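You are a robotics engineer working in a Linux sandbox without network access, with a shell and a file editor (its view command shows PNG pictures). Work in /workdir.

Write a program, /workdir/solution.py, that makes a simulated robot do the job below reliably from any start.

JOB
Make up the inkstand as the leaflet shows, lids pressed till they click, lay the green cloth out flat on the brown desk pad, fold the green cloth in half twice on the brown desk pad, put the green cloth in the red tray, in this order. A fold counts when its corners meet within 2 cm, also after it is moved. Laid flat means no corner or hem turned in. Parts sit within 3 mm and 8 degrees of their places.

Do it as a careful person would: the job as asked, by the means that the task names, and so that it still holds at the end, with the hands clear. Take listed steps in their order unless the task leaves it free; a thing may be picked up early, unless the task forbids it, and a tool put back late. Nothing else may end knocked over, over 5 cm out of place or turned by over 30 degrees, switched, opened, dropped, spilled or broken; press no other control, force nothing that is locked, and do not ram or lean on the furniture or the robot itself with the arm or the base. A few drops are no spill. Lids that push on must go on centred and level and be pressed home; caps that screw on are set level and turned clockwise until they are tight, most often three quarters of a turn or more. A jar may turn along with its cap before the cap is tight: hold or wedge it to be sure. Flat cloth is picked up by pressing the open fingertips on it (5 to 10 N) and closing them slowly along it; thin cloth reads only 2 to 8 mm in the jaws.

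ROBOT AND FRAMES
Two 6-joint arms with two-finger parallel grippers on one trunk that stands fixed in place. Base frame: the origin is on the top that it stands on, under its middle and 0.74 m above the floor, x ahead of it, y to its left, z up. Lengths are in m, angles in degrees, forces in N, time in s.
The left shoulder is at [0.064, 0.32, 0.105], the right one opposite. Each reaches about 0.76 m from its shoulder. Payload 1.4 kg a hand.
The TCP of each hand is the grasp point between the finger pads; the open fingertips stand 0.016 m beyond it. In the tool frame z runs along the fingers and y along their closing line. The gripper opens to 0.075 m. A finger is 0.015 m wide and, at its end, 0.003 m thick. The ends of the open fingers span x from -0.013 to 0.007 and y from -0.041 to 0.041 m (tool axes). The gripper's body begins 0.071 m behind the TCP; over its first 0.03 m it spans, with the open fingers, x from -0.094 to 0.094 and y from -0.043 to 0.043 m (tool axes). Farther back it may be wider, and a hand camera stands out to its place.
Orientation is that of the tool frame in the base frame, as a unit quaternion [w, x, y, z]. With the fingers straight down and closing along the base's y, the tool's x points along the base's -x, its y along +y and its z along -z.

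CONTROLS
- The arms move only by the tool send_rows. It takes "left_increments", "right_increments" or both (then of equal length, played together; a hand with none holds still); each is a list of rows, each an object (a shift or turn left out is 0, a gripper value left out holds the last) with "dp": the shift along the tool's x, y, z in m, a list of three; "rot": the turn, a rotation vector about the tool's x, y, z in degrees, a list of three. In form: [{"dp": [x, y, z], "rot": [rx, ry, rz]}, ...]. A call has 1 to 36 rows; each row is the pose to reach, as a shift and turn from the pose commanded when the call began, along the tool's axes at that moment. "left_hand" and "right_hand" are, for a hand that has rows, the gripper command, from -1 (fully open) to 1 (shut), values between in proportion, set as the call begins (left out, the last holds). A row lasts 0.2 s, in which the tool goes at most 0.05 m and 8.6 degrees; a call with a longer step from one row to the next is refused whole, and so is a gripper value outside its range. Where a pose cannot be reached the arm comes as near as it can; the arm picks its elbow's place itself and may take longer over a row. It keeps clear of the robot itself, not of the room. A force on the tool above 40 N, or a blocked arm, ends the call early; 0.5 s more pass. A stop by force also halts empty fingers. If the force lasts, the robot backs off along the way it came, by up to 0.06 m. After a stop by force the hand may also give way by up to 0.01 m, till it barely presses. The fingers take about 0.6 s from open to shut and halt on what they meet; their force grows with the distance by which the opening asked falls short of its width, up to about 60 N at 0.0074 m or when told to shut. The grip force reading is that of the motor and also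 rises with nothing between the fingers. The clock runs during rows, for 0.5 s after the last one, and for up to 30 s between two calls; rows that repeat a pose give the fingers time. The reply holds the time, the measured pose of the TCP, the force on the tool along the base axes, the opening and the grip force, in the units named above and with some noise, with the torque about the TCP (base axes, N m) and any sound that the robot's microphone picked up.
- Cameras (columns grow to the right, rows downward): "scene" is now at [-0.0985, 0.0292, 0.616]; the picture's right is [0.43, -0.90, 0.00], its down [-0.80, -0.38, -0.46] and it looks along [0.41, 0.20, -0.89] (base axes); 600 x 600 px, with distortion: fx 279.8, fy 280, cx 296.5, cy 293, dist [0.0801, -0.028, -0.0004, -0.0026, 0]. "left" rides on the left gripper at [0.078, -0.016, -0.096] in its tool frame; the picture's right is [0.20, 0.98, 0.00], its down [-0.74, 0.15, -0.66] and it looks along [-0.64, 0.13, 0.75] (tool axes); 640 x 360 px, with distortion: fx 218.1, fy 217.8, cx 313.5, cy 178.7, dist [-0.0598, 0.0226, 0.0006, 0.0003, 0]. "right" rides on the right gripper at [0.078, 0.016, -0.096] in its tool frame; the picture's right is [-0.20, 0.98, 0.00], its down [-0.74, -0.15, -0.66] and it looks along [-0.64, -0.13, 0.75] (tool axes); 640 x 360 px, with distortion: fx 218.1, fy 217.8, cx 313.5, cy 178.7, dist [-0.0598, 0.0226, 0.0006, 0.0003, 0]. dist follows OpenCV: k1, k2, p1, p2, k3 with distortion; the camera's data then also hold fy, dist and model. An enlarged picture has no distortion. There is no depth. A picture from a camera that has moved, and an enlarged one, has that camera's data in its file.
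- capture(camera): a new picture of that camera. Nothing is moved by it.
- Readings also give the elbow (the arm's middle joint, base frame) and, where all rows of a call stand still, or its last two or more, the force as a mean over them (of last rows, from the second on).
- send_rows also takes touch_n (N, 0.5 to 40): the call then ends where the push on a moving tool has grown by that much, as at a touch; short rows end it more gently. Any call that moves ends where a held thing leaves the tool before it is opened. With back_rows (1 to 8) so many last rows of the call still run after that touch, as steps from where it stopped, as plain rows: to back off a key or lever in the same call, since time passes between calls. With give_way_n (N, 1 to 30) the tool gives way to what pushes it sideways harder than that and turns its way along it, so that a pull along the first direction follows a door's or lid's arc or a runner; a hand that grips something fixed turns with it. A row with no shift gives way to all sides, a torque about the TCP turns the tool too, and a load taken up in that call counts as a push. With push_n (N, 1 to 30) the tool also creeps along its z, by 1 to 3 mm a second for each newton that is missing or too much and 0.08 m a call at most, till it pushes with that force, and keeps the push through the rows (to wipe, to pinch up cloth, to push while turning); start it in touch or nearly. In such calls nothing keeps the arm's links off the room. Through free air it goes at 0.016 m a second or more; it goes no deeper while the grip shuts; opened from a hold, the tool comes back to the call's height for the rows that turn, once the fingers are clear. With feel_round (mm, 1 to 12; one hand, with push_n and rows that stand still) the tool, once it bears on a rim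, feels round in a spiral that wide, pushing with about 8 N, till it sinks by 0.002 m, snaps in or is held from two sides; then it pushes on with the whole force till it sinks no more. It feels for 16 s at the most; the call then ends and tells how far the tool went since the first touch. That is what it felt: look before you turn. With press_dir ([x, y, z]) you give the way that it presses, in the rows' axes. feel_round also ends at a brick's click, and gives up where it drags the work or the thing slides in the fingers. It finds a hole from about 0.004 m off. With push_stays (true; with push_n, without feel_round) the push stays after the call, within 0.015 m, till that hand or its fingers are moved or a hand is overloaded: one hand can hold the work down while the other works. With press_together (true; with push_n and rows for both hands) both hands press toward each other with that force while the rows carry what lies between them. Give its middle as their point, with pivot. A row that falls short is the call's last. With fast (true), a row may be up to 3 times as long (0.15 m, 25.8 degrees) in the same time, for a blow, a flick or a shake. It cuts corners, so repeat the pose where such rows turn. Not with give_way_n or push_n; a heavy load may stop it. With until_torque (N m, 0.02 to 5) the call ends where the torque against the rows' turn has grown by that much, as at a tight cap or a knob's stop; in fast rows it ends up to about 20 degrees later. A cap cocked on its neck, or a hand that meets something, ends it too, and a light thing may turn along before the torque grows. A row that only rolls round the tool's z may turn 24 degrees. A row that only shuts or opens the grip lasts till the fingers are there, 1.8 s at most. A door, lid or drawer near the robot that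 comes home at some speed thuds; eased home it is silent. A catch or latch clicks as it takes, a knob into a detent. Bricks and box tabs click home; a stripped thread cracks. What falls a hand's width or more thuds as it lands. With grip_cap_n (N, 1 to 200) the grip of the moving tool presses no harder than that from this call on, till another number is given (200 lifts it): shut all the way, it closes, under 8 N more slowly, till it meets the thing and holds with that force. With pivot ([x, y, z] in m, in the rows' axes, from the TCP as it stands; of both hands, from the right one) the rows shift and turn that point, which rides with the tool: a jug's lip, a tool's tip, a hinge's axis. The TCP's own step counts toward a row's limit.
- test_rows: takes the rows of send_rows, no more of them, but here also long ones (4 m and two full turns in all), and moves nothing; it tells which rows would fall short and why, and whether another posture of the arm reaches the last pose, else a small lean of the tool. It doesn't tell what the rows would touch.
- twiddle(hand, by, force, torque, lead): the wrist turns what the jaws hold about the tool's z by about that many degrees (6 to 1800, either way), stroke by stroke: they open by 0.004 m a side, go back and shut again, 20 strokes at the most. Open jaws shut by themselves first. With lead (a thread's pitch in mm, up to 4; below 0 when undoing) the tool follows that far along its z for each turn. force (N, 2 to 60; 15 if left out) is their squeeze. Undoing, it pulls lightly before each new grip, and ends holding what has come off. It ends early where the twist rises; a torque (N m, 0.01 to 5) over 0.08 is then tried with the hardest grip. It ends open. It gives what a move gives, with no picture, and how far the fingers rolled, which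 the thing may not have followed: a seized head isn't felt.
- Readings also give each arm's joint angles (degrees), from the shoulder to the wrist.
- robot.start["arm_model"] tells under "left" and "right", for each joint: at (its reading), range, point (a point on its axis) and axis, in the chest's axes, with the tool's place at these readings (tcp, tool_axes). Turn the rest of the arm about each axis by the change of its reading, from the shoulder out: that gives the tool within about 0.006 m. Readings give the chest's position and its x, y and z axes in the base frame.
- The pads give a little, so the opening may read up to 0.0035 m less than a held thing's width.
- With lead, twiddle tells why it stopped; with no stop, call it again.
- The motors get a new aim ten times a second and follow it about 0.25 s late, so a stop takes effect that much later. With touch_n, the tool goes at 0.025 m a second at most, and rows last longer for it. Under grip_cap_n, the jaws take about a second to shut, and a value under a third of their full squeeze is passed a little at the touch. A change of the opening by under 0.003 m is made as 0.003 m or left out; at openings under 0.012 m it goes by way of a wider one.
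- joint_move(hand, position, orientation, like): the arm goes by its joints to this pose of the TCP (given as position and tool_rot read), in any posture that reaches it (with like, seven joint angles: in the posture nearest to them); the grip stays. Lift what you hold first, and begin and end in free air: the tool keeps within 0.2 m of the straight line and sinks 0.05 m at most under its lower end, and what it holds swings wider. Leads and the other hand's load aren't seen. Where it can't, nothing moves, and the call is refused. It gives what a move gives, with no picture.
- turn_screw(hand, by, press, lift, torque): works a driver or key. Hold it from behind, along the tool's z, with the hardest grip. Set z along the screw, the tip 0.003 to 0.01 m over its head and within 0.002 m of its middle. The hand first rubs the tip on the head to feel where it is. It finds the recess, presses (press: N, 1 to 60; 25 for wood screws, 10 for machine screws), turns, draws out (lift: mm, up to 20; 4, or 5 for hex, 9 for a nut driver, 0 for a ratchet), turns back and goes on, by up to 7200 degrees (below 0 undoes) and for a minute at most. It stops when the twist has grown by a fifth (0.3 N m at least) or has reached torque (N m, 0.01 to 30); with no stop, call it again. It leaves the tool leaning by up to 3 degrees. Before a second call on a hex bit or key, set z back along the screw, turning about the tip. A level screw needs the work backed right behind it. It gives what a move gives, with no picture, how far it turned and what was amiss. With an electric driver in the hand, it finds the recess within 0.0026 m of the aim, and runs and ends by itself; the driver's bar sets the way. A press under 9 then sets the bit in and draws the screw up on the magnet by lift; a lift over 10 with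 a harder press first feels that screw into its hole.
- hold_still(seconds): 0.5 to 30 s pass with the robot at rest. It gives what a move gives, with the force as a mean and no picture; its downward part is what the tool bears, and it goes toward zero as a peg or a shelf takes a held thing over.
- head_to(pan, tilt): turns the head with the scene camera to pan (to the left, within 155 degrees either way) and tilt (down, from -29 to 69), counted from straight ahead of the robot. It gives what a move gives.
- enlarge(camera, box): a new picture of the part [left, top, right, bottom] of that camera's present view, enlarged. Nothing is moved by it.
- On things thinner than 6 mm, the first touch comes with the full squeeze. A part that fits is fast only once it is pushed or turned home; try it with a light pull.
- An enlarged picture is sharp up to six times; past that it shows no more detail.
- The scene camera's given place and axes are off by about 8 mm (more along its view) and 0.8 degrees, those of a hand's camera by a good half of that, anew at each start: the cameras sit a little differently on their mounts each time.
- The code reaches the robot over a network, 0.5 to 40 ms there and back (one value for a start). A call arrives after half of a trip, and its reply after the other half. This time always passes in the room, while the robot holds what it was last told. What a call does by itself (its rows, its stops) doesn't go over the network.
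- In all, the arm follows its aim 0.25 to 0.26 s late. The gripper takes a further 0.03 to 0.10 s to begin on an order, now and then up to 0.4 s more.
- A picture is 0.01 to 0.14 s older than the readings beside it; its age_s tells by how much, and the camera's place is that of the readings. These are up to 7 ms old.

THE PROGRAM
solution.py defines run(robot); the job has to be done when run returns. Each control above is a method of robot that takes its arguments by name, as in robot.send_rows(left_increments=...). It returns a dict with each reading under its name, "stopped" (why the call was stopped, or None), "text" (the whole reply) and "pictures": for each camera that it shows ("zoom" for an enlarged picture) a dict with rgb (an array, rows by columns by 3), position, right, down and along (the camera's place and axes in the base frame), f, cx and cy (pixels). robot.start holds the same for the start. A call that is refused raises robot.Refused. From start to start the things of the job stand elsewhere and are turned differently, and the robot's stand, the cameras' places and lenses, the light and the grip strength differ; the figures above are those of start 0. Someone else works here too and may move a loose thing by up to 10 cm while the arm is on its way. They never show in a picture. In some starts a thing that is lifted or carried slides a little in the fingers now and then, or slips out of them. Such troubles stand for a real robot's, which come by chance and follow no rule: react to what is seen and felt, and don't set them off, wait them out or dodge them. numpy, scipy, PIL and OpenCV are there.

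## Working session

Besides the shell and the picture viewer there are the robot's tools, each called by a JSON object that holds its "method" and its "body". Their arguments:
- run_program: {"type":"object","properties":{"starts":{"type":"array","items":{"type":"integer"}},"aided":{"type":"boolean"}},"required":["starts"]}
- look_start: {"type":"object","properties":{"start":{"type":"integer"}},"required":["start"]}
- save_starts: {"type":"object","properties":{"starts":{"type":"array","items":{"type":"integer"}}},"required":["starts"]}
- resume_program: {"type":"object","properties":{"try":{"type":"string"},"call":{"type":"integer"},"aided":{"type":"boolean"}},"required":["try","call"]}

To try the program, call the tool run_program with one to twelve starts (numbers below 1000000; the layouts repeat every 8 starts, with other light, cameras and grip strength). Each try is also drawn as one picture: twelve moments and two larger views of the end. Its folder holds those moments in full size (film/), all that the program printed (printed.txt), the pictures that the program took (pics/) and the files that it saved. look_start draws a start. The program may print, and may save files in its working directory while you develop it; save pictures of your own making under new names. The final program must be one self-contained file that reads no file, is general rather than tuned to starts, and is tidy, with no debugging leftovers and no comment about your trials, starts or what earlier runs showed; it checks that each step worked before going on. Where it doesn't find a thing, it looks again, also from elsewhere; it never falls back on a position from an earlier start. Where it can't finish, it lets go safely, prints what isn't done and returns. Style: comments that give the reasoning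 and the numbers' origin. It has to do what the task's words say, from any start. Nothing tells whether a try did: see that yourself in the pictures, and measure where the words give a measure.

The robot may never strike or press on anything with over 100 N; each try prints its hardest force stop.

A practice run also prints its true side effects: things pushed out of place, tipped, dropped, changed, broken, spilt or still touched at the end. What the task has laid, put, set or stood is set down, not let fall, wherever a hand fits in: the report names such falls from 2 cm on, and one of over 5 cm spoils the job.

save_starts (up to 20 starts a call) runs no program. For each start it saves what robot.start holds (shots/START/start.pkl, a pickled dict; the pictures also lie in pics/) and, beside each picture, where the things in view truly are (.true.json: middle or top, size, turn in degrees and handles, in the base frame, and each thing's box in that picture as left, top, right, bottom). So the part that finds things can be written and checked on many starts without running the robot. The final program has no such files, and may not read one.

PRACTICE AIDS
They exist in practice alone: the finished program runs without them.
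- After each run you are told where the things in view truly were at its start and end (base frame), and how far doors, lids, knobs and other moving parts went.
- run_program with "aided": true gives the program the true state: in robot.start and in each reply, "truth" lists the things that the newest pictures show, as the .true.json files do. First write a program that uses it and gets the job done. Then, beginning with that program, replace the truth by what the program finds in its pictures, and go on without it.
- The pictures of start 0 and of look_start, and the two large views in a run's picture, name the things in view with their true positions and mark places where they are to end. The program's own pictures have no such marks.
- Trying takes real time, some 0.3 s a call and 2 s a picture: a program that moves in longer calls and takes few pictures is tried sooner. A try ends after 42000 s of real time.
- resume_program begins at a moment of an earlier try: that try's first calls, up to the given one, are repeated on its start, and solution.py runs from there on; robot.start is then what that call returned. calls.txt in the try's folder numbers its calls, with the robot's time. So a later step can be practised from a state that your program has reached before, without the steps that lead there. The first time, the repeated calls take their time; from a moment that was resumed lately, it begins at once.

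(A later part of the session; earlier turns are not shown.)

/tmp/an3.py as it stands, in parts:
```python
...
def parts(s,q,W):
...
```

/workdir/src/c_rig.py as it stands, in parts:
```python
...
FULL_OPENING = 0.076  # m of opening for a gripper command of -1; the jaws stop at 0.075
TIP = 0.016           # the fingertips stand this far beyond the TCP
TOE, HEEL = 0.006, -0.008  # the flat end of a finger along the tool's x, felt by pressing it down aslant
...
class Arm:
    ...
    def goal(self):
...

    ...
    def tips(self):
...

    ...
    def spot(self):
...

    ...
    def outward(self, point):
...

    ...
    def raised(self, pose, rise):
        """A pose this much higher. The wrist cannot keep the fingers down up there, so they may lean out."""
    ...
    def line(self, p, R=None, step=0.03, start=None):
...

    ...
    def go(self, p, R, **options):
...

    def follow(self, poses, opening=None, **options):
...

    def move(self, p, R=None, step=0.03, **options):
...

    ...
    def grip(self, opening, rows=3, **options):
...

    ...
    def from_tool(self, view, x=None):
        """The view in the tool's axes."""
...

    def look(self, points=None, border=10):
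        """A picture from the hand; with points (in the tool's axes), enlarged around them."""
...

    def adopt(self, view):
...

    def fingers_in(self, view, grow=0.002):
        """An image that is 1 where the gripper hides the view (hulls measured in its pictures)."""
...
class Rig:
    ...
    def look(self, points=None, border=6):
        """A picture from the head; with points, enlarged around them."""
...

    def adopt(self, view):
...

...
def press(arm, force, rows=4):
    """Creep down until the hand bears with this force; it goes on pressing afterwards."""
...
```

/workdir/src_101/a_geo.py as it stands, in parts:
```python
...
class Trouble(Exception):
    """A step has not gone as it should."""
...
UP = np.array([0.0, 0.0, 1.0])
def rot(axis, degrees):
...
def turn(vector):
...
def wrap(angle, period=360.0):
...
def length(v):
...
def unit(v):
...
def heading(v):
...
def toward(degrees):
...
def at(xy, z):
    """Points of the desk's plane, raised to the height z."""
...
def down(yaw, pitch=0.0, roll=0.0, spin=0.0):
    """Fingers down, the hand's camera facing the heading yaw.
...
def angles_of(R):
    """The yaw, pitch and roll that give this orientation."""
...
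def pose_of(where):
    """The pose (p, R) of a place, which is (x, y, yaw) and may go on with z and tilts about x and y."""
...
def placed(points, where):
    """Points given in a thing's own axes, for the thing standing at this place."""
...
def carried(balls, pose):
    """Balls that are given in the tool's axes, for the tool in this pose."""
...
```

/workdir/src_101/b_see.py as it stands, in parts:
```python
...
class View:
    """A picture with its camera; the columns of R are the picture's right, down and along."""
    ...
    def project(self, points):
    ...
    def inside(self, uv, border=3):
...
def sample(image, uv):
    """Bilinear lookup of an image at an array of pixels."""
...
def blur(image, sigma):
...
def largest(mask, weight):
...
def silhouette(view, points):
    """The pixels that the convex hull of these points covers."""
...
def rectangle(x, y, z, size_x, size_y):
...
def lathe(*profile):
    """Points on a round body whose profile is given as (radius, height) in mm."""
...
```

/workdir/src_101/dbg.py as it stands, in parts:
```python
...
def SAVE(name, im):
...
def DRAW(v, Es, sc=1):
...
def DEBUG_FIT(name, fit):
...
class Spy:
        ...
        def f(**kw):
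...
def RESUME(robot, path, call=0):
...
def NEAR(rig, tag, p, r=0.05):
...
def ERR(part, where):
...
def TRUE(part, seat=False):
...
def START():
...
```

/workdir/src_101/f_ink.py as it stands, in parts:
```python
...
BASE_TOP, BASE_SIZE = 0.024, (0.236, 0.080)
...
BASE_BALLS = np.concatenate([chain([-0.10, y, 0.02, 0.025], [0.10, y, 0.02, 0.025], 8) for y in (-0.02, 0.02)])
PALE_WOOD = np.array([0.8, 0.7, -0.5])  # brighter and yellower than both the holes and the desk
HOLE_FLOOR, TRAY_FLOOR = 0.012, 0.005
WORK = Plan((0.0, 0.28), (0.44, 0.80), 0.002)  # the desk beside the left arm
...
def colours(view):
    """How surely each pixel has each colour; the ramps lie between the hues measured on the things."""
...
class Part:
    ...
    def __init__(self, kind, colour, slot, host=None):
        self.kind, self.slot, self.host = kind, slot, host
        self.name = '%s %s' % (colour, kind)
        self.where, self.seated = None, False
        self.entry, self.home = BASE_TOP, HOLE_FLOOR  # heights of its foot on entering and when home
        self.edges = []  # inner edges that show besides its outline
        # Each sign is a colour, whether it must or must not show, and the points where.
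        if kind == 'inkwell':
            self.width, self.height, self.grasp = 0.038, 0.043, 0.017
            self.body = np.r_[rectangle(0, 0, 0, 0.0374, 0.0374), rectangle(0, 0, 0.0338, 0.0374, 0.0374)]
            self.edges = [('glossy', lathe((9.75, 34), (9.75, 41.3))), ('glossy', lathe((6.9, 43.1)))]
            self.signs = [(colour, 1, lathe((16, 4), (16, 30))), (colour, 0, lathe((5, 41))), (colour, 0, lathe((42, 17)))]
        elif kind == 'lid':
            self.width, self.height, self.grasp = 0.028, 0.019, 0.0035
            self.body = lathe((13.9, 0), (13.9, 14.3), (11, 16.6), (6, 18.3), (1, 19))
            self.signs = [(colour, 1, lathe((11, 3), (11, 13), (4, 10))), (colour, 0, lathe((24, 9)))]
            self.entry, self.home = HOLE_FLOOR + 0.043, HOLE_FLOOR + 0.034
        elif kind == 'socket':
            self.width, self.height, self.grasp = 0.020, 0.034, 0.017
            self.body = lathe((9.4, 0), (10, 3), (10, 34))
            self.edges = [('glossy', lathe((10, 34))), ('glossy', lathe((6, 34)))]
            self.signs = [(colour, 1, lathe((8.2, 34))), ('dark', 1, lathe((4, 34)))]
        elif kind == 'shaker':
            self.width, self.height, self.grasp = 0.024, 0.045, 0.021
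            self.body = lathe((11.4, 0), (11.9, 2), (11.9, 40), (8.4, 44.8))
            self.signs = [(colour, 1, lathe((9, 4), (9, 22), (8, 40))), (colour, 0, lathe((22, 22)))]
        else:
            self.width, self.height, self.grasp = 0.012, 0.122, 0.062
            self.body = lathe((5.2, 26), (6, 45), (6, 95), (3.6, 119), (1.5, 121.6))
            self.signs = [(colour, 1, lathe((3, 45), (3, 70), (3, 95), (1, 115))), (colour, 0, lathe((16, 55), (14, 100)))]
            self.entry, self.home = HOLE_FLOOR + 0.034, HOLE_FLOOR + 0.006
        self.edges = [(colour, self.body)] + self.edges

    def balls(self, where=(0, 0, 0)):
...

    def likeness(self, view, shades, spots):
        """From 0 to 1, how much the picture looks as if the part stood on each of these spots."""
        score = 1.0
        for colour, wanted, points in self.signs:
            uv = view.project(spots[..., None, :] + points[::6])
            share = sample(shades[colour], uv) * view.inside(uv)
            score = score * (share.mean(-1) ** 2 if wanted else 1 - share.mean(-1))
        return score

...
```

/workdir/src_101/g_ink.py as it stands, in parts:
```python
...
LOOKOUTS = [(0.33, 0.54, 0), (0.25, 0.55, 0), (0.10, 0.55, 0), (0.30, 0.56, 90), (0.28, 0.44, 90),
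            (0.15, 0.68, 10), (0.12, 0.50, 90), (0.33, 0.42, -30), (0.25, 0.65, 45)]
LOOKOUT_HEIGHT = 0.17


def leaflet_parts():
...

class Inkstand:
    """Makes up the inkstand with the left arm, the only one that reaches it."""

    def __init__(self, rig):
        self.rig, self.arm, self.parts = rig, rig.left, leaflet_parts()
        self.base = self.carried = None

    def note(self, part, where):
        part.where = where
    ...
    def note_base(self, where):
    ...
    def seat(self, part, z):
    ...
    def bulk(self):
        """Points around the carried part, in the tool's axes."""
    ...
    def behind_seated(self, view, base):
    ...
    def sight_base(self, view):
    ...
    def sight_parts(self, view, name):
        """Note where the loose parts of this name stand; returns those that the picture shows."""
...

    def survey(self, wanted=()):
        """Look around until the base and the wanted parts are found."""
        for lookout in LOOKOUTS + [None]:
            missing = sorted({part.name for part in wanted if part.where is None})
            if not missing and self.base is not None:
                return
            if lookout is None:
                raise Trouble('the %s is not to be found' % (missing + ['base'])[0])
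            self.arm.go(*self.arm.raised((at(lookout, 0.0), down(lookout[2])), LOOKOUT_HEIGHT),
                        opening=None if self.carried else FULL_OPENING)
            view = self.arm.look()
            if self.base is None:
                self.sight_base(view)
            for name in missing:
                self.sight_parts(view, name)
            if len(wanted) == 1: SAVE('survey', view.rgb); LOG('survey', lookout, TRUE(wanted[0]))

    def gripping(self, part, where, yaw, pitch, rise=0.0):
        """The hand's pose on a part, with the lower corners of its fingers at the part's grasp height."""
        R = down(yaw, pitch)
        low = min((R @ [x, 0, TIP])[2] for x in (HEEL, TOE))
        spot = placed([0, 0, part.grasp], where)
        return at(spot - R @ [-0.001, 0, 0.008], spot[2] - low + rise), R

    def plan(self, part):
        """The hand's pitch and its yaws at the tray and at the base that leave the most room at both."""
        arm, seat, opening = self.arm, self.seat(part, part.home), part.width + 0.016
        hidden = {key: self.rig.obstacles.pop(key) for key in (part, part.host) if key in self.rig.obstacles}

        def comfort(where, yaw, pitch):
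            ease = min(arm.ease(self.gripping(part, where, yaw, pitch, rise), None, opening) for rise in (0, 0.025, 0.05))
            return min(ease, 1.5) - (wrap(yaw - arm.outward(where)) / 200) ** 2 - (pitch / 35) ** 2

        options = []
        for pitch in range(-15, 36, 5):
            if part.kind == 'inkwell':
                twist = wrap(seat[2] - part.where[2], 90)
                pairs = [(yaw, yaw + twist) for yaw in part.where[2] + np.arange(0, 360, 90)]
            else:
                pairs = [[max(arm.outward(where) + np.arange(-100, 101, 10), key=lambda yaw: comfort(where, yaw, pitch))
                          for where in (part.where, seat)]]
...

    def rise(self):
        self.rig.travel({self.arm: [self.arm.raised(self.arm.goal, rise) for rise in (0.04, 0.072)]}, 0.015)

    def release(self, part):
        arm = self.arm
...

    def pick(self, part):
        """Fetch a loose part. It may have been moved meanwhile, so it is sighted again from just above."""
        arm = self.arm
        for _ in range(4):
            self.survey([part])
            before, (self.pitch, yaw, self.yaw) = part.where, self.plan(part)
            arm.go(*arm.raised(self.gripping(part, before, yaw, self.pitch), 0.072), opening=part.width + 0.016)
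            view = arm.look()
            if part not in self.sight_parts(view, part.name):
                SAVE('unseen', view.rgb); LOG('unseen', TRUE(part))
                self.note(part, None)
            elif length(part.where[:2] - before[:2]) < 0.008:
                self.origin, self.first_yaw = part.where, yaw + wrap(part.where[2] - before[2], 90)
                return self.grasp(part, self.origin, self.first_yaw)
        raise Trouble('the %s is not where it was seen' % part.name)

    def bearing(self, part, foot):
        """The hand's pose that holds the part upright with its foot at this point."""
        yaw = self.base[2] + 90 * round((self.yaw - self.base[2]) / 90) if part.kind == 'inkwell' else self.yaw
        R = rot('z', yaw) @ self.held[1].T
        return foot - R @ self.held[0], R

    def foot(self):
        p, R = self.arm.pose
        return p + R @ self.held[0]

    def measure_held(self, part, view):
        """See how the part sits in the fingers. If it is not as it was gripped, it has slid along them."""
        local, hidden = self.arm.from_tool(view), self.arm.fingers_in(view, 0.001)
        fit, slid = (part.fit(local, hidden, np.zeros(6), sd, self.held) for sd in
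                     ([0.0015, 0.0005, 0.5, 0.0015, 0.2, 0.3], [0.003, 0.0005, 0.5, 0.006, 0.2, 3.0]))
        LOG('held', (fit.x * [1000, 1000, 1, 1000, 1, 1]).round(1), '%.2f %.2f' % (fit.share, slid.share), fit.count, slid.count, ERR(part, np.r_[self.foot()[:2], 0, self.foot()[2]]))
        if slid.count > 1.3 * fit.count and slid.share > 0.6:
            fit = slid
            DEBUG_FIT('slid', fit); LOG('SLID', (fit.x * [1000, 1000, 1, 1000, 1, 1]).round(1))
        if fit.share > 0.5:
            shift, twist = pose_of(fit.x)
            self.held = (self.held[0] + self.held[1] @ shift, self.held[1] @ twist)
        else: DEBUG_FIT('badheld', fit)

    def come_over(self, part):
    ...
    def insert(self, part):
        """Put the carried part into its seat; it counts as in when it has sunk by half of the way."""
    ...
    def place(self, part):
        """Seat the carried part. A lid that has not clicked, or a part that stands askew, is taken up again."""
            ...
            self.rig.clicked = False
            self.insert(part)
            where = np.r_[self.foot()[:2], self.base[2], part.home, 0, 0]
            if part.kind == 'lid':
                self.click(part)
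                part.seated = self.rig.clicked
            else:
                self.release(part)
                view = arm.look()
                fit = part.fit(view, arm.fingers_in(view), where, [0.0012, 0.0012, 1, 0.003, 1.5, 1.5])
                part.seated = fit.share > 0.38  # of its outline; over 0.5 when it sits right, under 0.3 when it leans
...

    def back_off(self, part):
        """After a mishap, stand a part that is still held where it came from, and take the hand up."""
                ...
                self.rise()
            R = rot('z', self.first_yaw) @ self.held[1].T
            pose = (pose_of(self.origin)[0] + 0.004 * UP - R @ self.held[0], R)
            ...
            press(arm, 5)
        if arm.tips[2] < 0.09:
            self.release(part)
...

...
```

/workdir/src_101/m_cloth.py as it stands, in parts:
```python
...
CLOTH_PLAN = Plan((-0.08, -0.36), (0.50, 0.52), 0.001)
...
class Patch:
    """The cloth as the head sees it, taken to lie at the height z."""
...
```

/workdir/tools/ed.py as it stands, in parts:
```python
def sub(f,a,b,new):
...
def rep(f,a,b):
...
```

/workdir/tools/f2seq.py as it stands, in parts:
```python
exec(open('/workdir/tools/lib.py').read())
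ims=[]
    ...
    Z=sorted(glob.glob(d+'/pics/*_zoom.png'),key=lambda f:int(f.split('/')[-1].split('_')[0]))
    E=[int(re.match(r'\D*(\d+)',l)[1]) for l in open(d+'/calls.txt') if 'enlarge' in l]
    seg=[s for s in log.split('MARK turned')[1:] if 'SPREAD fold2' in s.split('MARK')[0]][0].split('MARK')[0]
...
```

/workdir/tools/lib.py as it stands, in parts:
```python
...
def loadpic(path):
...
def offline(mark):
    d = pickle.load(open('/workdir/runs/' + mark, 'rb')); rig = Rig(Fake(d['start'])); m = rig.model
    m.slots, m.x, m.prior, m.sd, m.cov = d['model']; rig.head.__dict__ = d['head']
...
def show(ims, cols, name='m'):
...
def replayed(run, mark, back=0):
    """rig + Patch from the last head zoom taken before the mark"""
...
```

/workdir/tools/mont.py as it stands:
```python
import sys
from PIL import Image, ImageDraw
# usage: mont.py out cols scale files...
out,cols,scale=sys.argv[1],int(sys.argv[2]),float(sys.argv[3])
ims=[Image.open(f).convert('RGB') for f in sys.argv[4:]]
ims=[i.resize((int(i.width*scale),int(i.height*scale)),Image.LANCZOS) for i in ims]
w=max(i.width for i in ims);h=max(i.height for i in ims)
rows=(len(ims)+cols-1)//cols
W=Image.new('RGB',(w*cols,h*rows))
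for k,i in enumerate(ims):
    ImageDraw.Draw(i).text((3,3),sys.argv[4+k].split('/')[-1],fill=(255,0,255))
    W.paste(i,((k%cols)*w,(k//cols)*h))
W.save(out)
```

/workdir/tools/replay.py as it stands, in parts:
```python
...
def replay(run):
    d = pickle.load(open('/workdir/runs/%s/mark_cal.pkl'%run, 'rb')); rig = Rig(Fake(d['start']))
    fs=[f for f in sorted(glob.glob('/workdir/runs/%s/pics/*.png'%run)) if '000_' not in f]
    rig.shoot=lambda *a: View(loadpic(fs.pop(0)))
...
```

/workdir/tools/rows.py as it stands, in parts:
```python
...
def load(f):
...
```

View /workdir/pics/m.png

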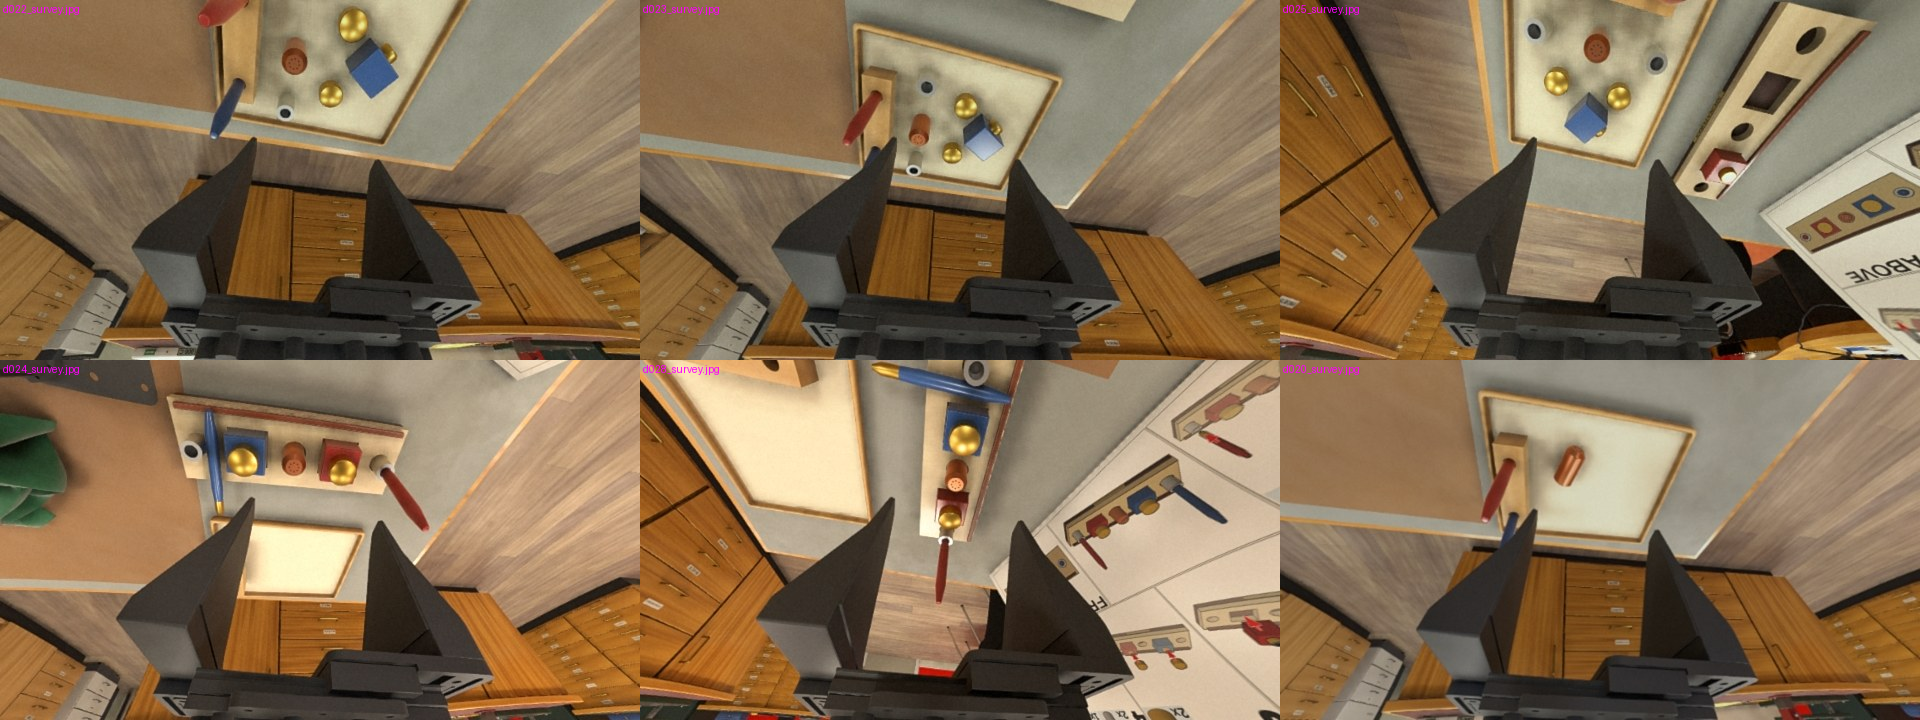

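```bash
cd /workdir && cp src/g_ink.py /tmp/g_ink_101.py && python3 - <<'E'
import sys; sys.path.insert(0,'tools')
from ed import *
rep('f_ink.py','''PALE_WOOD =''','''RAIL = np.r_[rectangle(0, 0.034, BASE_TOP, 0.236, 0.012), rectangle(0, 0.034, 0.033, 0.236, 0.012)]  # as red as a pen
PALE_WOOD =''')
rep('f_ink.py','''        self.kind, self.slot, self.host = kind, slot, host
''','''        self.kind, self.colour, self.slot, self.host = kind, colour, slot, host
''')
rep('f_ink.py','''        self.edges = []  # inner edges that show besides its outline
''','''        self.edges = []  # inner edges that show besides its outline
        self.brass = lathe((1, 9))  # a neck or nib, which tells its ends apart; else a speck within
''')
rep('f_ink.py','''            self.edges = [('glossy', lathe((9.75, 34), (9.75, 41.3))), ('glossy', lathe((6.9, 43.1)))]
''','''            self.brass = lathe((9.75, 34), (9.75, 41.3))
            self.edges = [('glossy', self.brass), ('glossy', lathe((6.9, 43.1)))]
''')
rep('f_ink.py','''            self.body = lathe((5.2, 26), (6, 45), (6, 95), (3.6, 119), (1.5, 121.6))
''','''            self.body = lathe((5.2, 26), (6, 45), (6, 95), (3.6, 119), (1.5, 121.6))
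            self.brass = lathe((1, 0), (4.5, 26))
''')
open('src/f_ink.py','a').write('''
    def lying(self, x):
        """The place of the part on its side, from its middle (x, y, z) and the heading and slope toward its top."""
        tilts = (90 - x[4]) * toward(x[3] + 90)
        foot = x[:3] - turn([*tilts, 0]) @ self.body.mean(0)
        return np.r_[foot[:2], x[3], foot[2], tilts]

    def find_fallen(self, sights):
        """The place on its side in which the part best fills its colours in all these (view, hidden)."""
        sights = [(view, {colour: (shade - 0.3) * (1 - hidden) for colour, shade in colours(view).items()})
                  for view, hidden in sights]
        body = self.body[::1 + len(self.body) // 60]
        halo = body + 0.008 * unit(body * [1, 1, 0]) + 0.008 * np.sign(body - body.mean(0)) * UP

        def score(x):
            total = 0.0
            for view, votes in sights:
                filled, brass, near = (silhouette(view, placed(points, self.lying(x))) for points in (body, self.brass[::4], halo))
                pixels = (votes[self.colour][filled].sum() + votes['gold'][brass & ~filled].sum()
                          - votes[self.colour][near & ~filled].clip(0).sum())
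                total += pixels * ((x[:3] - view.p) @ view.R[:, 2] / view.f[0]) ** 2
            return total / (self.width * self.height)

        cells = np.stack([at(WORK.xy, self.width / 2 + z) for z in np.arange(0, 0.035, 0.005)])
        votes = sum(sample(votes[self.colour] - blur(votes[self.colour], 25), uv) * view.inside(uv)
                    for view, votes in sights for uv in [view.project(cells)])
        middle = cells[largest(votes > 0.6 * votes.max(), votes)].mean(0)
        rng, found = np.random.default_rng(0), []
        way = max(range(0, 180, 10), key=lambda way: score(np.r_[middle, way, 0]))
        for x in (np.r_[middle, way, 0], np.r_[middle, way + 180, 0]):
            best = score(x)
            for scale in np.geomspace(1, 0.1, 250):
                tried = x + scale * rng.normal(size=5) * [0.005, 0.005, 0.004, 8, 5]
                best, x = max((best, x), (score(tried), tried), key=lambda option: option[0])
            found.append((best, x))
        LOG('fallen', self.name, [(round(float(best), 2), x) for best, x in found])
        best, x = max(found, key=lambda option: option[0])
        if best < 0.5:
            raise Trouble('the %s is not to be found' % self.name)
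        return self.lying(x)
''')
E
cat > /tmp/t.py <<'E'
exec(open('/workdir/tools/lib.py').read())
import time
LOG=print
ims=[]
for run,mark,k,a,b in [('088_start46','ink84',1,86,104),('078_start24','ink209',8,210,227)]:
    rig,d=replayed(run,mark); I=Inkstand(rig); st,I.base=d['extra']['ink']
    for p,(w,s) in zip(I.parts,st): p.where,p.seated=w,s
    D='/workdir/runs/'+run
    calls=[int(l.split()[0]) for l in open(D+'/calls.txt') if l.split()[-1] in('capture','enlarge')]
    P=sorted(glob.glob(D+'/pics/*.png'),key=lambda f:int(f.split('/')[-1].split('_')[0])); P=[f for f in P if not f.split('/')[-1].startswith('000')]
    print(len(calls),len(P))
    S=sorted(glob.glob(D+'/d*_survey.jpg'))[:9]; Ls=[f for f in P if 'left' in f]; small=lambda f: np.array(Image.open(f).convert('RGB').resize((32,18)),float)
    T=np.array([small(f) for f in Ls]); fs=[Ls[np.abs(T-small(f)).sum((1,2,3)).argmin()] for f in S]
    rig.left.width=0.075; views=[rig.left.adopt(View(loadpic(f))) for f in fs]
    sights=[(v,np.maximum(I.behind_seated(v,I.base),silhouette(v,placed(RAIL,I.base)))) for v in views]
    for kk in ([k] if k==1 else [k,7,6,4,2,0]):
        part=I.parts[kk]; t=time.time()
        try: w=part.find_fallen(sights)
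        except Trouble as e: print(e); continue
        print(time.time()-t, placed([0,0,part.height/2],w))
        if kk==k:
          for v in views:
            c=v.project(placed([0,0,part.height/2],w)); im=DRAW(v,[v.project(placed(part.body[::2] if k>1 else part.body,w)),v.project(placed(part.brass[::4],w)),v.project(placed(RAIL,I.base))],2)
            ims.append(cv2.getRectSubPix(im,(220,220),tuple(np.clip(c*2,0,[1279,719]).astype(float))))
show(ims,9)
E
python3 /tmp/t.py
```

```text
60 60
fallen blue inkwell [(4.73, array([  0.3109,   0.6011,   0.0216, 146.115 ,  -2.884 ])), (4.46, array([  0.3107,   0.6   ,   0.0219, 326.0104,   3.1903]))]
3.4277424812316895 [0.3071 0.6036 0.0213]
306 306
fallen blue pen [(1.12, array([ 0.1511,  0.4595,  0.0332, -0.0911,  2.8803])), (1.41, array([  0.1282,   0.4597,   0.0306, 179.7718,   0.6225]))]
3.0079877376556396 [0.1485 0.4596 0.0304]
fallen red pen [(-0.0, array([ 0.0841,  0.5125,  0.0318, 92.993 ,  0.9422])), (-0.04, array([  0.1252,   0.5124,   0.0264, 276.7555, -14.4124]))]
the red pen is not to be found
fallen copper shaker [(-0.87, array([  0.3628,   0.4726,   0.0412, 176.0377,  58.3522])), (-0.86, array([  0.3765,   0.4704,   0.0257, 347.3071, -54.2127]))]
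the copper shaker is not to be found
fallen steel socket [(-0.55, array([ 0.4209,  0.6295,  0.02  , 84.6121, -8.1646])), (-0.03, array([  0.4273,   0.6018,   0.012 , 272.9781,   2.401 ]))]
the steel socket is not to be found
fallen gold lid [(0.13, array([ 0.2024,  0.4566,  0.0298, 50.3607,  4.4466])), (0.08, array([  0.1939,   0.4513,   0.0315, 232.338 ,  -9.8324]))]
the gold lid is not to be found
fallen red inkwell [(0.0, array([0.1153, 0.494 , 0.0216, 2.0077, 7.3958])), (0.0, array([  0.1209,   0.4942,   0.0296, 181.8089,   4.17  ]))]
the red inkwell is not to be found
```

View /workdir/pics/m.png

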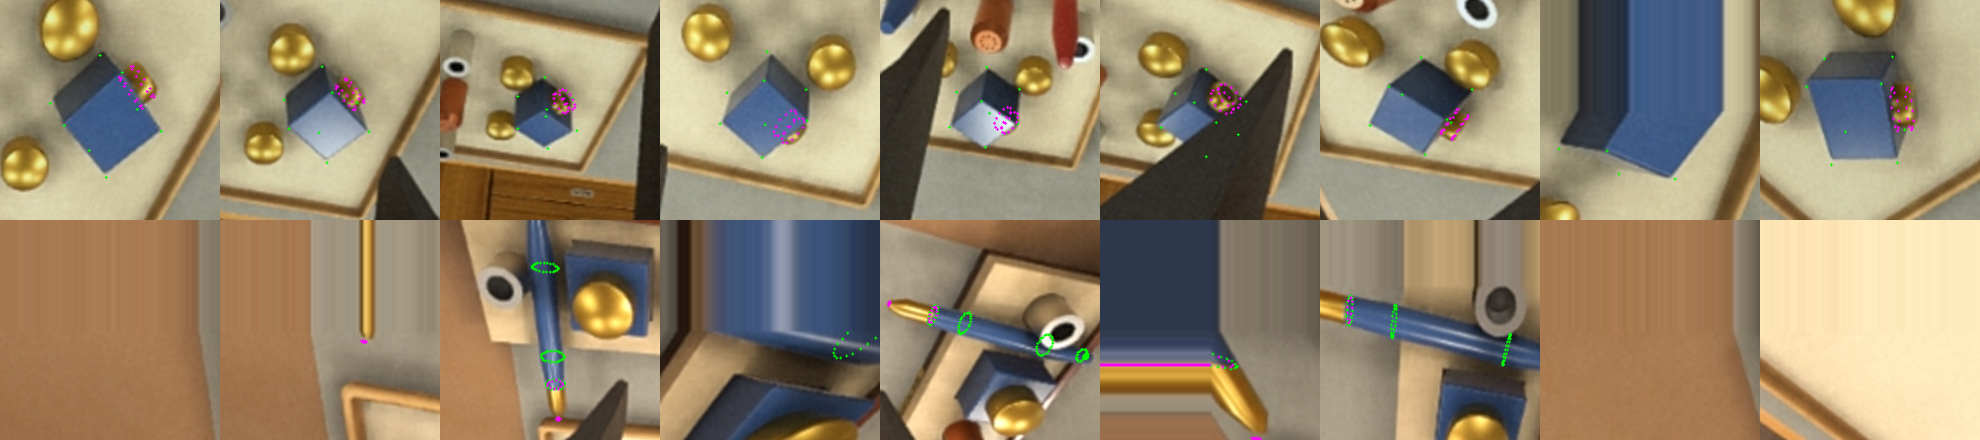

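```bash
cd /workdir && python3 - <<'E'
import sys; sys.path.insert(0,'tools')
from ed import *
rep('f_ink.py',"+ votes['gold'][brass & ~filled].sum()","+ 2 * votes['gold'][brass & ~filled].sum()")
rep('f_ink.py','''    def likeness(self''','''    def grasp_at(self, where):
        return placed([0, 0, self.grasp], where)

    def likeness(self''')
G='g_ink.py'
rep(G,'''LOOKOUT_HEIGHT = 0.17
''','''LOOKOUT_HEIGHT = 0.17
PITCH_RANGE = (-33, 45)  # beyond these pitches the gripper's body is lower than its fingertips
''')
rep(G,'''class Inkstand:
''','''def gripping(spot, yaw, pitch, rise=0.0):
    """The hand's pose on a part, with the lower corners of its fingers at the height of this spot."""
    R = down(yaw, pitch)
    low = min((R @ [x, 0, TIP])[2] for x in (HEEL, TOE))
    return at(spot - R @ [-0.001, 0, 0.008], spot[2] - low + rise), R


class Inkstand:
''')
sub(G,'''    def survey(self''','''    def rise(self):''','''    def survey(self, wanted=()):
        """Look around until the base and the wanted parts are found standing; returns the views."""
        views = []
        for lookout in LOOKOUTS:
            missing = sorted({part.name for part in wanted if part.where is None})
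            if not missing and self.base is not None:
                break
            self.arm.go(*self.arm.raised((at(lookout, 0.0), down(lookout[2])), LOOKOUT_HEIGHT),
                        opening=None if self.carried else FULL_OPENING)
            views.append(self.arm.look())
            if self.base is None:
                self.sight_base(views[-1])
            for name in missing:
                self.sight_parts(views[-1], name)
            if len(wanted) == 1: SAVE('survey', views[-1].rgb); LOG('survey', lookout, TRUE(wanted[0]))
        if self.base is None:
            raise Trouble('the base is not to be found')
        return views

    def comfort(self, part, spot, yaw, pitch):
        """The room that the open hand has on a part and just above, less a little for twisting and leaning."""
        arm, obstacles = self.arm, self.rig.obstacles
        touched = {key: obstacles.pop(key) for key in (part, part.host) if key in obstacles}
        ease = min(arm.ease(gripping(spot, yaw, pitch, rise), None, part.width + 0.016) for rise in (0, 0.025, 0.05))
        obstacles.update(touched)
        return min(ease, 1.5) - (wrap(yaw - arm.outward(spot)) / 200) ** 2 - (pitch / 35) ** 2

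    def best_yaw(self, part, spot, pitch):
        return max(self.arm.outward(spot) + np.arange(-100, 101, 10), key=lambda yaw: self.comfort(part, spot, yaw, pitch))

    def plan(self, part):
        """The hand's pitch and its yaws at the tray and at the base that leave the most room at both."""
        spots, options = [part.grasp_at(where) for where in (part.where, self.seat(part, part.home))], []
        for pitch in range(-15, 36, 5):
            if part.kind == 'inkwell':
                twist = wrap(self.base[2] - part.where[2], 90)
                pairs = [(yaw, yaw + twist) for yaw in part.where[2] + np.arange(0, 360, 90)]
            else:
                pairs = [[self.best_yaw(part, spot, pitch) for spot in spots]]
            options += [(min(self.comfort(part, *each, pitch) for each in zip(spots, yaws)), pitch, *yaws) for yaws in pairs]
        LOG('plan', part.name, np.round(max(options), 2))
        if max(options)[0] < -0.5:
            raise Trouble('the hand cannot get at the %s' % part.name)
        return max(options)[1:]

    def shut_on(self, part, where, pose):
        """Grip a part that is at this place, with the hand in this pose."""
        arm = self.arm
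        arm.grip(0.0, 6, grip_cap_n=58)
        self.note(part, None)
        LOG('picked', part.name, arm.width, ERR(part, where))
        if not -0.0045 < arm.width - part.width < 0.002:  # the pads give by up to 3.5 mm
            raise Trouble('the fingers have missed the %s' % part.name)
        # The fingers have set it parallel to their faces; its frame is taken with its x along them.
        (p, R), (foot, axes), yaw = arm.pose, pose_of(where), angles_of(pose[1])[0]
        self.origin = (foot, rot('z', yaw) @ rot('y', heading([axes[2, 2], axes[:2, 2] @ toward(yaw)])))
        self.carried, self.held = part, (R.T @ (foot - p) * [1, 0, 1], R.T @ self.origin[1])
        arm.load = carried(part.balls(), self.held)

    def grasp(self, part, where, yaw, spot=None):
        """Come down on a part, grip it and lift it."""
        arm, pose = self.arm, gripping(part.grasp_at(where) if spot is None else spot, yaw, self.pitch)
        above = arm.line(pose[0] + 0.03 * UP, pose[1], 0.015)
        arm.follow(above + arm.line(*pose, 0.005, above[-1]))
        self.shut_on(part, where, pose)
        self.rise()

''')
sub(G,'''    def pick(self, part):''','''    def foot(self):''','''    def pick(self, part):
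        """Fetch a loose part. It may have been moved meanwhile, so it is sighted again from just above."""
        arm = self.arm
        for swing in (0, 0, 35, -35, 0):  # from one side, another part may hide it
            views = self.survey([part])
            if part.where is None:
                return self.pick_fallen(part, views)
            before, (self.pitch, yaw, self.yaw) = part.where, self.plan(part)
            above, aside = (arm.raised(gripping(part.grasp_at(before), yaw + by, self.pitch), 0.072) for by in (0, swing))
            arm.go(*(aside if arm.ease(aside) > 0.3 else above), opening=part.width + 0.016)
            view = arm.look()
            if part not in self.sight_parts(view, part.name):
                SAVE('unseen', view.rgb); LOG('unseen', TRUE(part))
                self.note(part, None)
            elif length(part.where[:2] - before[:2]) < 0.008:
                if swing:
                    arm.go(*above)
                return self.grasp(part, part.where, yaw + wrap(part.where[2] - before[2], 90))
        raise Trouble('the %s is not where it was seen' % part.name)

    def pick_fallen(self, part, views):
        """Fetch a part that lies on its side, and get the grip on it that can set it in its seat."""
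        arm, rail = self.arm, placed(RAIL, self.base)
        where = part.find_fallen([(view, np.maximum(self.behind_seated(view, self.base), silhouette(view, rail))) for view in views])
        dip = min(0.009, part.width / 2) * UP  # so far the fingers reach below its axis
        spots = [placed([0, 0, along], where) - dip for along in np.arange(0.02, max(0.03, part.height - 0.02), 0.012)]
        if spots[0][2] < BASE_TOP - 0.008:
            self.rig.obstacles['base'] = carried(BASE_BALLS, pose_of(self.base)) - [0, 0, 0.02, 0]
        options = itertools.product(spots, where[2] + np.array([0, 180]), range(-20, 31, 10))
        room, spot, yaw, self.pitch = max(((self.comfort(part, *each), *each) for each in options), key=lambda each: each[0])
        self.rig.obstacles.pop('base', None); LOG('fallen grasp', room, spot, yaw, self.pitch)
        if room < -0.5:
            raise Trouble('the hand cannot get at the %s' % part.name)
        clearing = self.find_clearing()
        arm.go(*arm.raised(gripping(spot, yaw, self.pitch), 0.072), opening=part.width + 0.016)
        self.grasp(part, where, yaw, spot)
        if part.kind in ('socket', 'shaker'):
            self.tell_ends(part)
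        self.turn_upright(part, clearing)

    def find_clearing(self):
        """A spot at the front of the pad where the hand can lean far to either side."""
        heap = Patch(self.rig)
        self.rig.obstacles['heap'] = np.c_[at(CLOTH_PLAN.xy[heap.depth > 0.02][::150], 0.02), np.full(len(CLOTH_PLAN.xy[heap.depth > 0.02][::150]), 0.025)]
        spots = placed([[0.165, y, 0] for y in (-0.02, -0.06, 0.02, -0.10)], self.rig.model['pad'])
        return max(spots, key=lambda spot: min(length(heap.middle - spot[:2]), 0.15))

    def tell_ends(self, part):
        """Only from close by does it show which end of a plain round part is its top."""
        arm = self.arm
        view = arm.look(self.bulk(), 8)
        frames = [self.held, (self.held[0] + part.height * self.held[1][:, 2], self.held[1] @ rot('y', 180))]
        fits = [part.fit(arm.from_tool(view), arm.fingers_in(view, 0.001), np.zeros(6), [0.002, 0.0005, 0.5, 0.003, 0.2, 3.0], frame) for frame in frames]
        for fit in fits: DEBUG_FIT('ends', fit)
        self.held = frames[np.argmax([fit.count for fit in fits])]
        self.measure_held(part, view)

    def turn_upright(self, part, clearing):
        """Lay the part down, and shift the fingers round it until they point toward its foot as far as they can.

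        Leaning the other way, the hand then holds a pen upright. A short part still lacks 12 degrees, which it
        makes up by itself when it is set down; it is then gripped anew.
        """
        arm, r = self.arm, part.width / 2
        yaw, lean = arm.outward(clearing) + 85, -90 * np.sign(self.held[1][0, 2])
        axes, along = rot('z', yaw) @ rot('y', lean), max(0.02, 0.7 * part.height - r / 2)
        self.pitch, last = PITCH_RANGE[::int(np.sign(lean))]
        foot = at(clearing, r) - along * axes[:, 2]
        self.lower(foot, axes)
        pose = gripping(at(clearing, max(0.0, r - 0.01)), yaw, self.pitch)
        self.loosen(part)
        arm.move(*pose, 0.005, free=False); NEAR(self.rig, 'regrip', clearing, 0.1)
        self.shut_on(part, np.r_[foot[:2], yaw, r, lean * toward(yaw + 90)], pose)
        self.rise()
        if part.kind == 'pen':
            self.pitch += lean
            self.yaw = self.best_yaw(part, placed([0, 0, along], self.seat(part, part.home)), self.pitch)
            return
        self.lower(at(clearing, r / 5), rot('z', yaw) @ rot('y', lean + self.pitch - last)); NEAR(self.rig, 'stood', clearing, 0.1)
        part.where = np.r_[self.foot()[:2], yaw, 0, 0, 0]
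        self.release(part); LOG('stood', TRUE(part), ERR(part, part.where))
        self.pitch, yaw, self.yaw = self.plan(part)
        arm.go(*arm.raised(gripping(part.grasp_at(part.where), yaw, self.pitch), 0.072), opening=part.width + 0.022)
        self.grasp(part, part.where, yaw)

    def holding(self, foot, axes):
        """The hand's pose that gives the carried part this pose."""
        R = axes @ self.held[1].T
        return foot - R @ self.held[0], R

    def bearing(self, part, foot):
        """The hand's pose that holds the part upright with its foot at this point."""
        yaw = self.base[2] + 90 * round((self.yaw - self.base[2]) / 90) if part.kind == 'inkwell' else self.yaw
        return self.holding(foot, rot('z', yaw))

    def lower(self, foot, axes):
        """Set the carried part down in this pose."""
        arm, pose = self.arm, self.holding(foot + 0.004 * UP, axes)
        arm.go(*arm.raised(pose, 0.07))
        arm.move(*pose, 0.012)
        press(arm, 4)

''')
sub(G,'''    def release(self, part):''','''    def pick(self''','''    def loosen(self, part):
        arm = self.arm
        self.carried, arm.load = None, arm.load[:0]
        for _ in range(3):
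            with contextlib.suppress(Trouble):  # a stop by force halts the fingers as well
                return arm.follow([(arm.goal[0] + UP * 0.002, arm.goal[1])] * 4, part.width + 0.012, rest=0)

    def release(self, part):
        self.loosen(part)
        self.rise()

''')
sub(G,'''            R = rot('z', self.first_yaw) @''','''        if arm.tips[2] < 0.09:''','''            self.lower(*self.origin)
''')
rep(G,'''            self.insert(part)
            where = np.r_''','''            try:
                self.insert(part)
            except Trouble:
                if arm.width > part.width / 2:
                    raise
                self.release(part)  # it has slipped out over its seat, and may have dropped in
                self.grasp(part, self.seat(part, part.home), self.yaw)
                continue
            where = np.r_''')
E
cat > src/exp_fall.txt <<'E'
def main(robot):
    run, mark, k = {46: ('088_start46', 'ink84', 1), 24: ('078_start24', 'ink209', 8)}[START()]
    rig, extra = RESUME(robot, '/workdir/runs/%s/mark_%s.pkl' % (run, mark))
    I = Inkstand(rig); st, base = extra['ink']
    rig.obstacles = {k: v for k, v in rig.obstacles.items() if k == 'tray'}
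    for p, (w, s) in zip(I.parts, st): p.seated = s; I.note(p, w)
    I.note_base(base); part = I.parts[k]
    I.back_off(part); I.pick(part); I.place(part); LOG('DONE', TRUE(part, True))
E
tools/b.sh exp_fall.txt; grep -n "def " src/exp_kink0.txt
```

```text
1:def CLOSE(rig, c, yaws=(-30, 40, 110), arm=None):
8:def BEGIN(robot):
```

{"method": "resume_program", "body": {"try": "088_start46", "call": 84, "aided": true}}

```text
start 46: the program ran to its end; ended at 230 s after 59 calls; force stops 0; side effects: none; picture: runs/102_start46/film.png
truly, at the start (base frame, m): inkstand base middle [0.123, 0.567, 0.015], turned 90.0 degrees; inkwell middle [0.281, 0.623, 0.027], turned 93.0 degrees; pen socket middle [0.371, 0.512, 0.022], turned 88.0 degrees; desk pen middle [0.348, 0.461, 0.066], turned 88.0 degrees; inkwell middle [0.353, 0.621, 0.027], turned 84.0 degrees; pen socket middle [0.256, 0.515, 0.022], turned 88.0 degrees; desk pen middle [0.276, 0.463, 0.066], turned 88.0 degrees; sand shaker middle [0.314, 0.513, 0.028], turned 88.0 degrees; inkwell lid middle [0.351, 0.561, 0.015], turned 88.0 degrees; inkwell lid middle [0.279, 0.563, 0.015], turned 88.0 degrees; green cloth middle [0.185, 0.217, 0.025], its own corners [[0.276, 0.157, 0.006], [0.256, 0.236, 0.001], [0.128, 0.3, 0.001], [0.152, 0.144, 0.001]], 18% lying open; brown desk pad top [0.2, 0.215, 0.0], turned 90.0 degrees; red tray inside top [0.269, -0.143, 0.005], turned 74.0 degrees; inkstand parts tray middle [0.315, 0.547, 0.019], turned 88.0 degrees; red tray middle [0.269, -0.143, 0.011], turned 74.0 degrees; inkstand leaflet middle [-0.158, 0.525, 0.133], turned 80.0 degrees
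truly, at the end (base frame, m): inkstand base middle [0.123, 0.567, 0.015], turned 90.0 degrees; inkwell middle [0.124, 0.519, 0.034], turned 0.0 degrees; pen socket middle [0.371, 0.512, 0.022], turned 88.0 degrees; desk pen middle [0.348, 0.461, 0.066], turned 88.0 degrees; inkwell middle [0.123, 0.615, 0.034], turned 91.0 degrees; pen socket middle [0.256, 0.515, 0.022], turned 88.0 degrees; desk pen middle [0.276, 0.463, 0.066], turned 88.0 degrees; sand shaker middle [0.314, 0.513, 0.028], turned 88.0 degrees; inkwell lid middle [0.351, 0.561, 0.015], turned 88.0 degrees; inkwell lid middle [0.279, 0.563, 0.015], turned 88.0 degrees; green cloth middle [0.185, 0.217, 0.025], its own corners [[0.276, 0.157, 0.006], [0.256, 0.236, 0.001], [0.128, 0.3, 0.001], [0.152, 0.144, 0.001]], 18% lying open; brown desk pad top [0.2, 0.215, 0.0], turned 90.0 degrees; red tray inside top [0.269, -0.143, 0.005], turned 74.0 degrees; inkstand parts tray middle [0.315, 0.547, 0.019], turned 88.0 degrees; red tray middle [0.269, -0.143, 0.011], turned 74.0 degrees; inkstand leaflet middle [-0.158, 0.525, 0.133], turned 80.0 degrees
```

```bash
cd /workdir && python3 tools/c.py 102_start46 0 999 'sight|survey'
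```

```text
105 fallen blue inkwell [(4.96, array([  0.3111,   0.6006,   0.0218, 145.6482,  -6.1344])), (4.36, array([  0.3088,   0.6003,   0.0232, 326.369 ,  -4.6357]))]
105 fallen grasp -0.10612342348730887 [0.3086 0.6024 0.0125] 145.64819142615002 10
110 picked blue inkwell 0.0374 err [-0.7  7.2 -2.7] tilt 90 yaw 0.6
119 picked blue inkwell 0.0374 err [0.8 5.5 0. ] tilt 90 yaw 0.3
127 stood [([0.365, 0.195, 0.022], 0), ([0.123, 0.615, 0.034], 0)] err [ 2.5  7.8 -0.5] tilt 0 yaw 1.3
127 plan blue inkwell [  1.36   0.   337.27 360.24]
130 picked blue inkwell 0.0378 err [ 2.5  8.8 -0.5] tilt 0 yaw 1.3
135 held [ 0.1 -0.1  0.4 -0.8 -0.1 -0.6] 0.87 0.88 110 111 err [-1.1  5.6  1.5] tilt 1 yaw 0.0
140   push [ -0.5   0.2 -10.7]
143 placed blue inkwell share 0.90 z 0.0118 [0. 0.] off [1. 0. 1.] tilt 0
143 DONE off [1. 0. 1.] tilt 0
```

{"method": "resume_program", "body": {"try": "078_start24", "call": 209, "aided": true}}

```text
start 24: the program ran to its end; ended at 385 s after 34 calls; force stops 0; side effects: ink pen0 is still touched; picture: runs/103_start24/film.png
truly, at the start (base frame, m): inkstand base middle [0.11, 0.538, 0.015], turned 94.0 degrees; inkwell middle [0.278, 0.631, 0.027], turned 97.0 degrees; pen socket middle [0.375, 0.525, 0.022], turned 92.0 degrees; desk pen middle [0.355, 0.474, 0.066], turned 92.0 degrees; inkwell middle [0.35, 0.634, 0.027], turned 88.0 degrees; pen socket middle [0.259, 0.522, 0.022], turned 92.0 degrees; desk pen middle [0.282, 0.474, 0.066], turned 91.0 degrees; sand shaker middle [0.317, 0.524, 0.028], turned 92.0 degrees; inkwell lid middle [0.351, 0.574, 0.015], turned 92.0 degrees; inkwell lid middle [0.279, 0.571, 0.015], turned 92.0 degrees; green cloth middle [0.185, 0.217, 0.025], its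 own corners [[0.276, 0.157, 0.006], [0.256, 0.236, 0.001], [0.128, 0.3, 0.001], [0.152, 0.144, 0.001]], 18% lying open; brown desk pad top [0.2, 0.215, 0.0], turned 90.0 degrees; red tray inside top [0.235, -0.137, 0.005], turned 90.0 degrees; inkstand leaflet middle [-0.139, 0.569, 0.133], turned 78.0 degrees; red tray middle [0.235, -0.137, 0.011], turned 90.0 degrees; inkstand parts tray middle [0.316, 0.558, 0.019], turned 92.0 degrees
truly, at the end (base frame, m): inkstand base middle [0.11, 0.538, 0.015], turned 94.0 degrees; inkwell middle [0.113, 0.49, 0.034], turned 93.0 degrees; pen socket middle [0.104, 0.637, 0.029], turned 93.0 degrees; desk pen middle [0.26, 0.358, 0.093], turned 121.0 degrees; inkwell middle [0.107, 0.586, 0.034], turned 93.0 degrees; pen socket middle [0.117, 0.44, 0.029], turned 108.0 degrees; desk pen middle [0.105, 0.638, 0.079], turned 136.0 degrees; sand shaker middle [0.111, 0.538, 0.035], turned 98.0 degrees; inkwell lid middle [0.113, 0.49, 0.056], turned 173.0 degrees; inkwell lid middle [0.107, 0.586, 0.056], turned 160.0 degrees; green cloth middle [0.185, 0.217, 0.025], its own corners [[0.276, 0.157, 0.006], [0.256, 0.236, 0.001], [0.128, 0.3, 0.001], [0.152, 0.144, 0.001]], 18% lying open; brown desk pad top [0.2, 0.215, 0.0], turned 90.0 degrees; red tray inside top [0.235, -0.137, 0.005], turned 90.0 degrees; inkstand parts tray middle [0.317, 0.556, 0.019], turned 92.0 degrees; red tray middle [0.235, -0.137, 0.011], turned 90.0 degrees; inkstand leaflet middle [-0.139, 0.569, 0.133], turned 78.0 degrees
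```

```bash
cd /workdir && python3 tools/c.py 103_start24 0 999 'sight|survey'; ls runs/103_start24/film; python3 tools/mont.py pics/m.png 3 1 runs/103_start24/film/09* runs/103_start24/film/1*
```

```text
228 fallen blue pen [(1.07, array([ 0.1511,  0.4596,  0.0315,  0.454 , -0.3706])), (1.35, array([  0.131 ,   0.4598,   0.0325, 180.13  ,   7.3364]))]
228 fallen grasp 1.436539074455456 [0.1918 0.4599 0.0187] 360.13004819710477 0
233 picked blue pen 0.0093 err [10.1  4.8 -1. ] tilt 87
241 picked blue pen 0.011 err [10.6  5.4 -0. ] tilt 90
243    >> send_rows ['left hand out of reach, approached as far as the arm can: row 8 (row 8: joint 4 at its end (1 is at the shoulder); short by 0.012 m and 3.0 degrees)']
243 FAILED Trouble('a pose was out of reach') [('main', 2689), ('place', 1659), ('come_over', 1578), ('go', 739), ('follow', 742), ('play', 845)]
00_0s.png
01_26s.png
02_45s.png
03_66s.png
04_94s.png
05_114s.png
06_149s.png
07_179s.png
08_222s.png
09_275s.png
10_326s.png
11_385s.png
```

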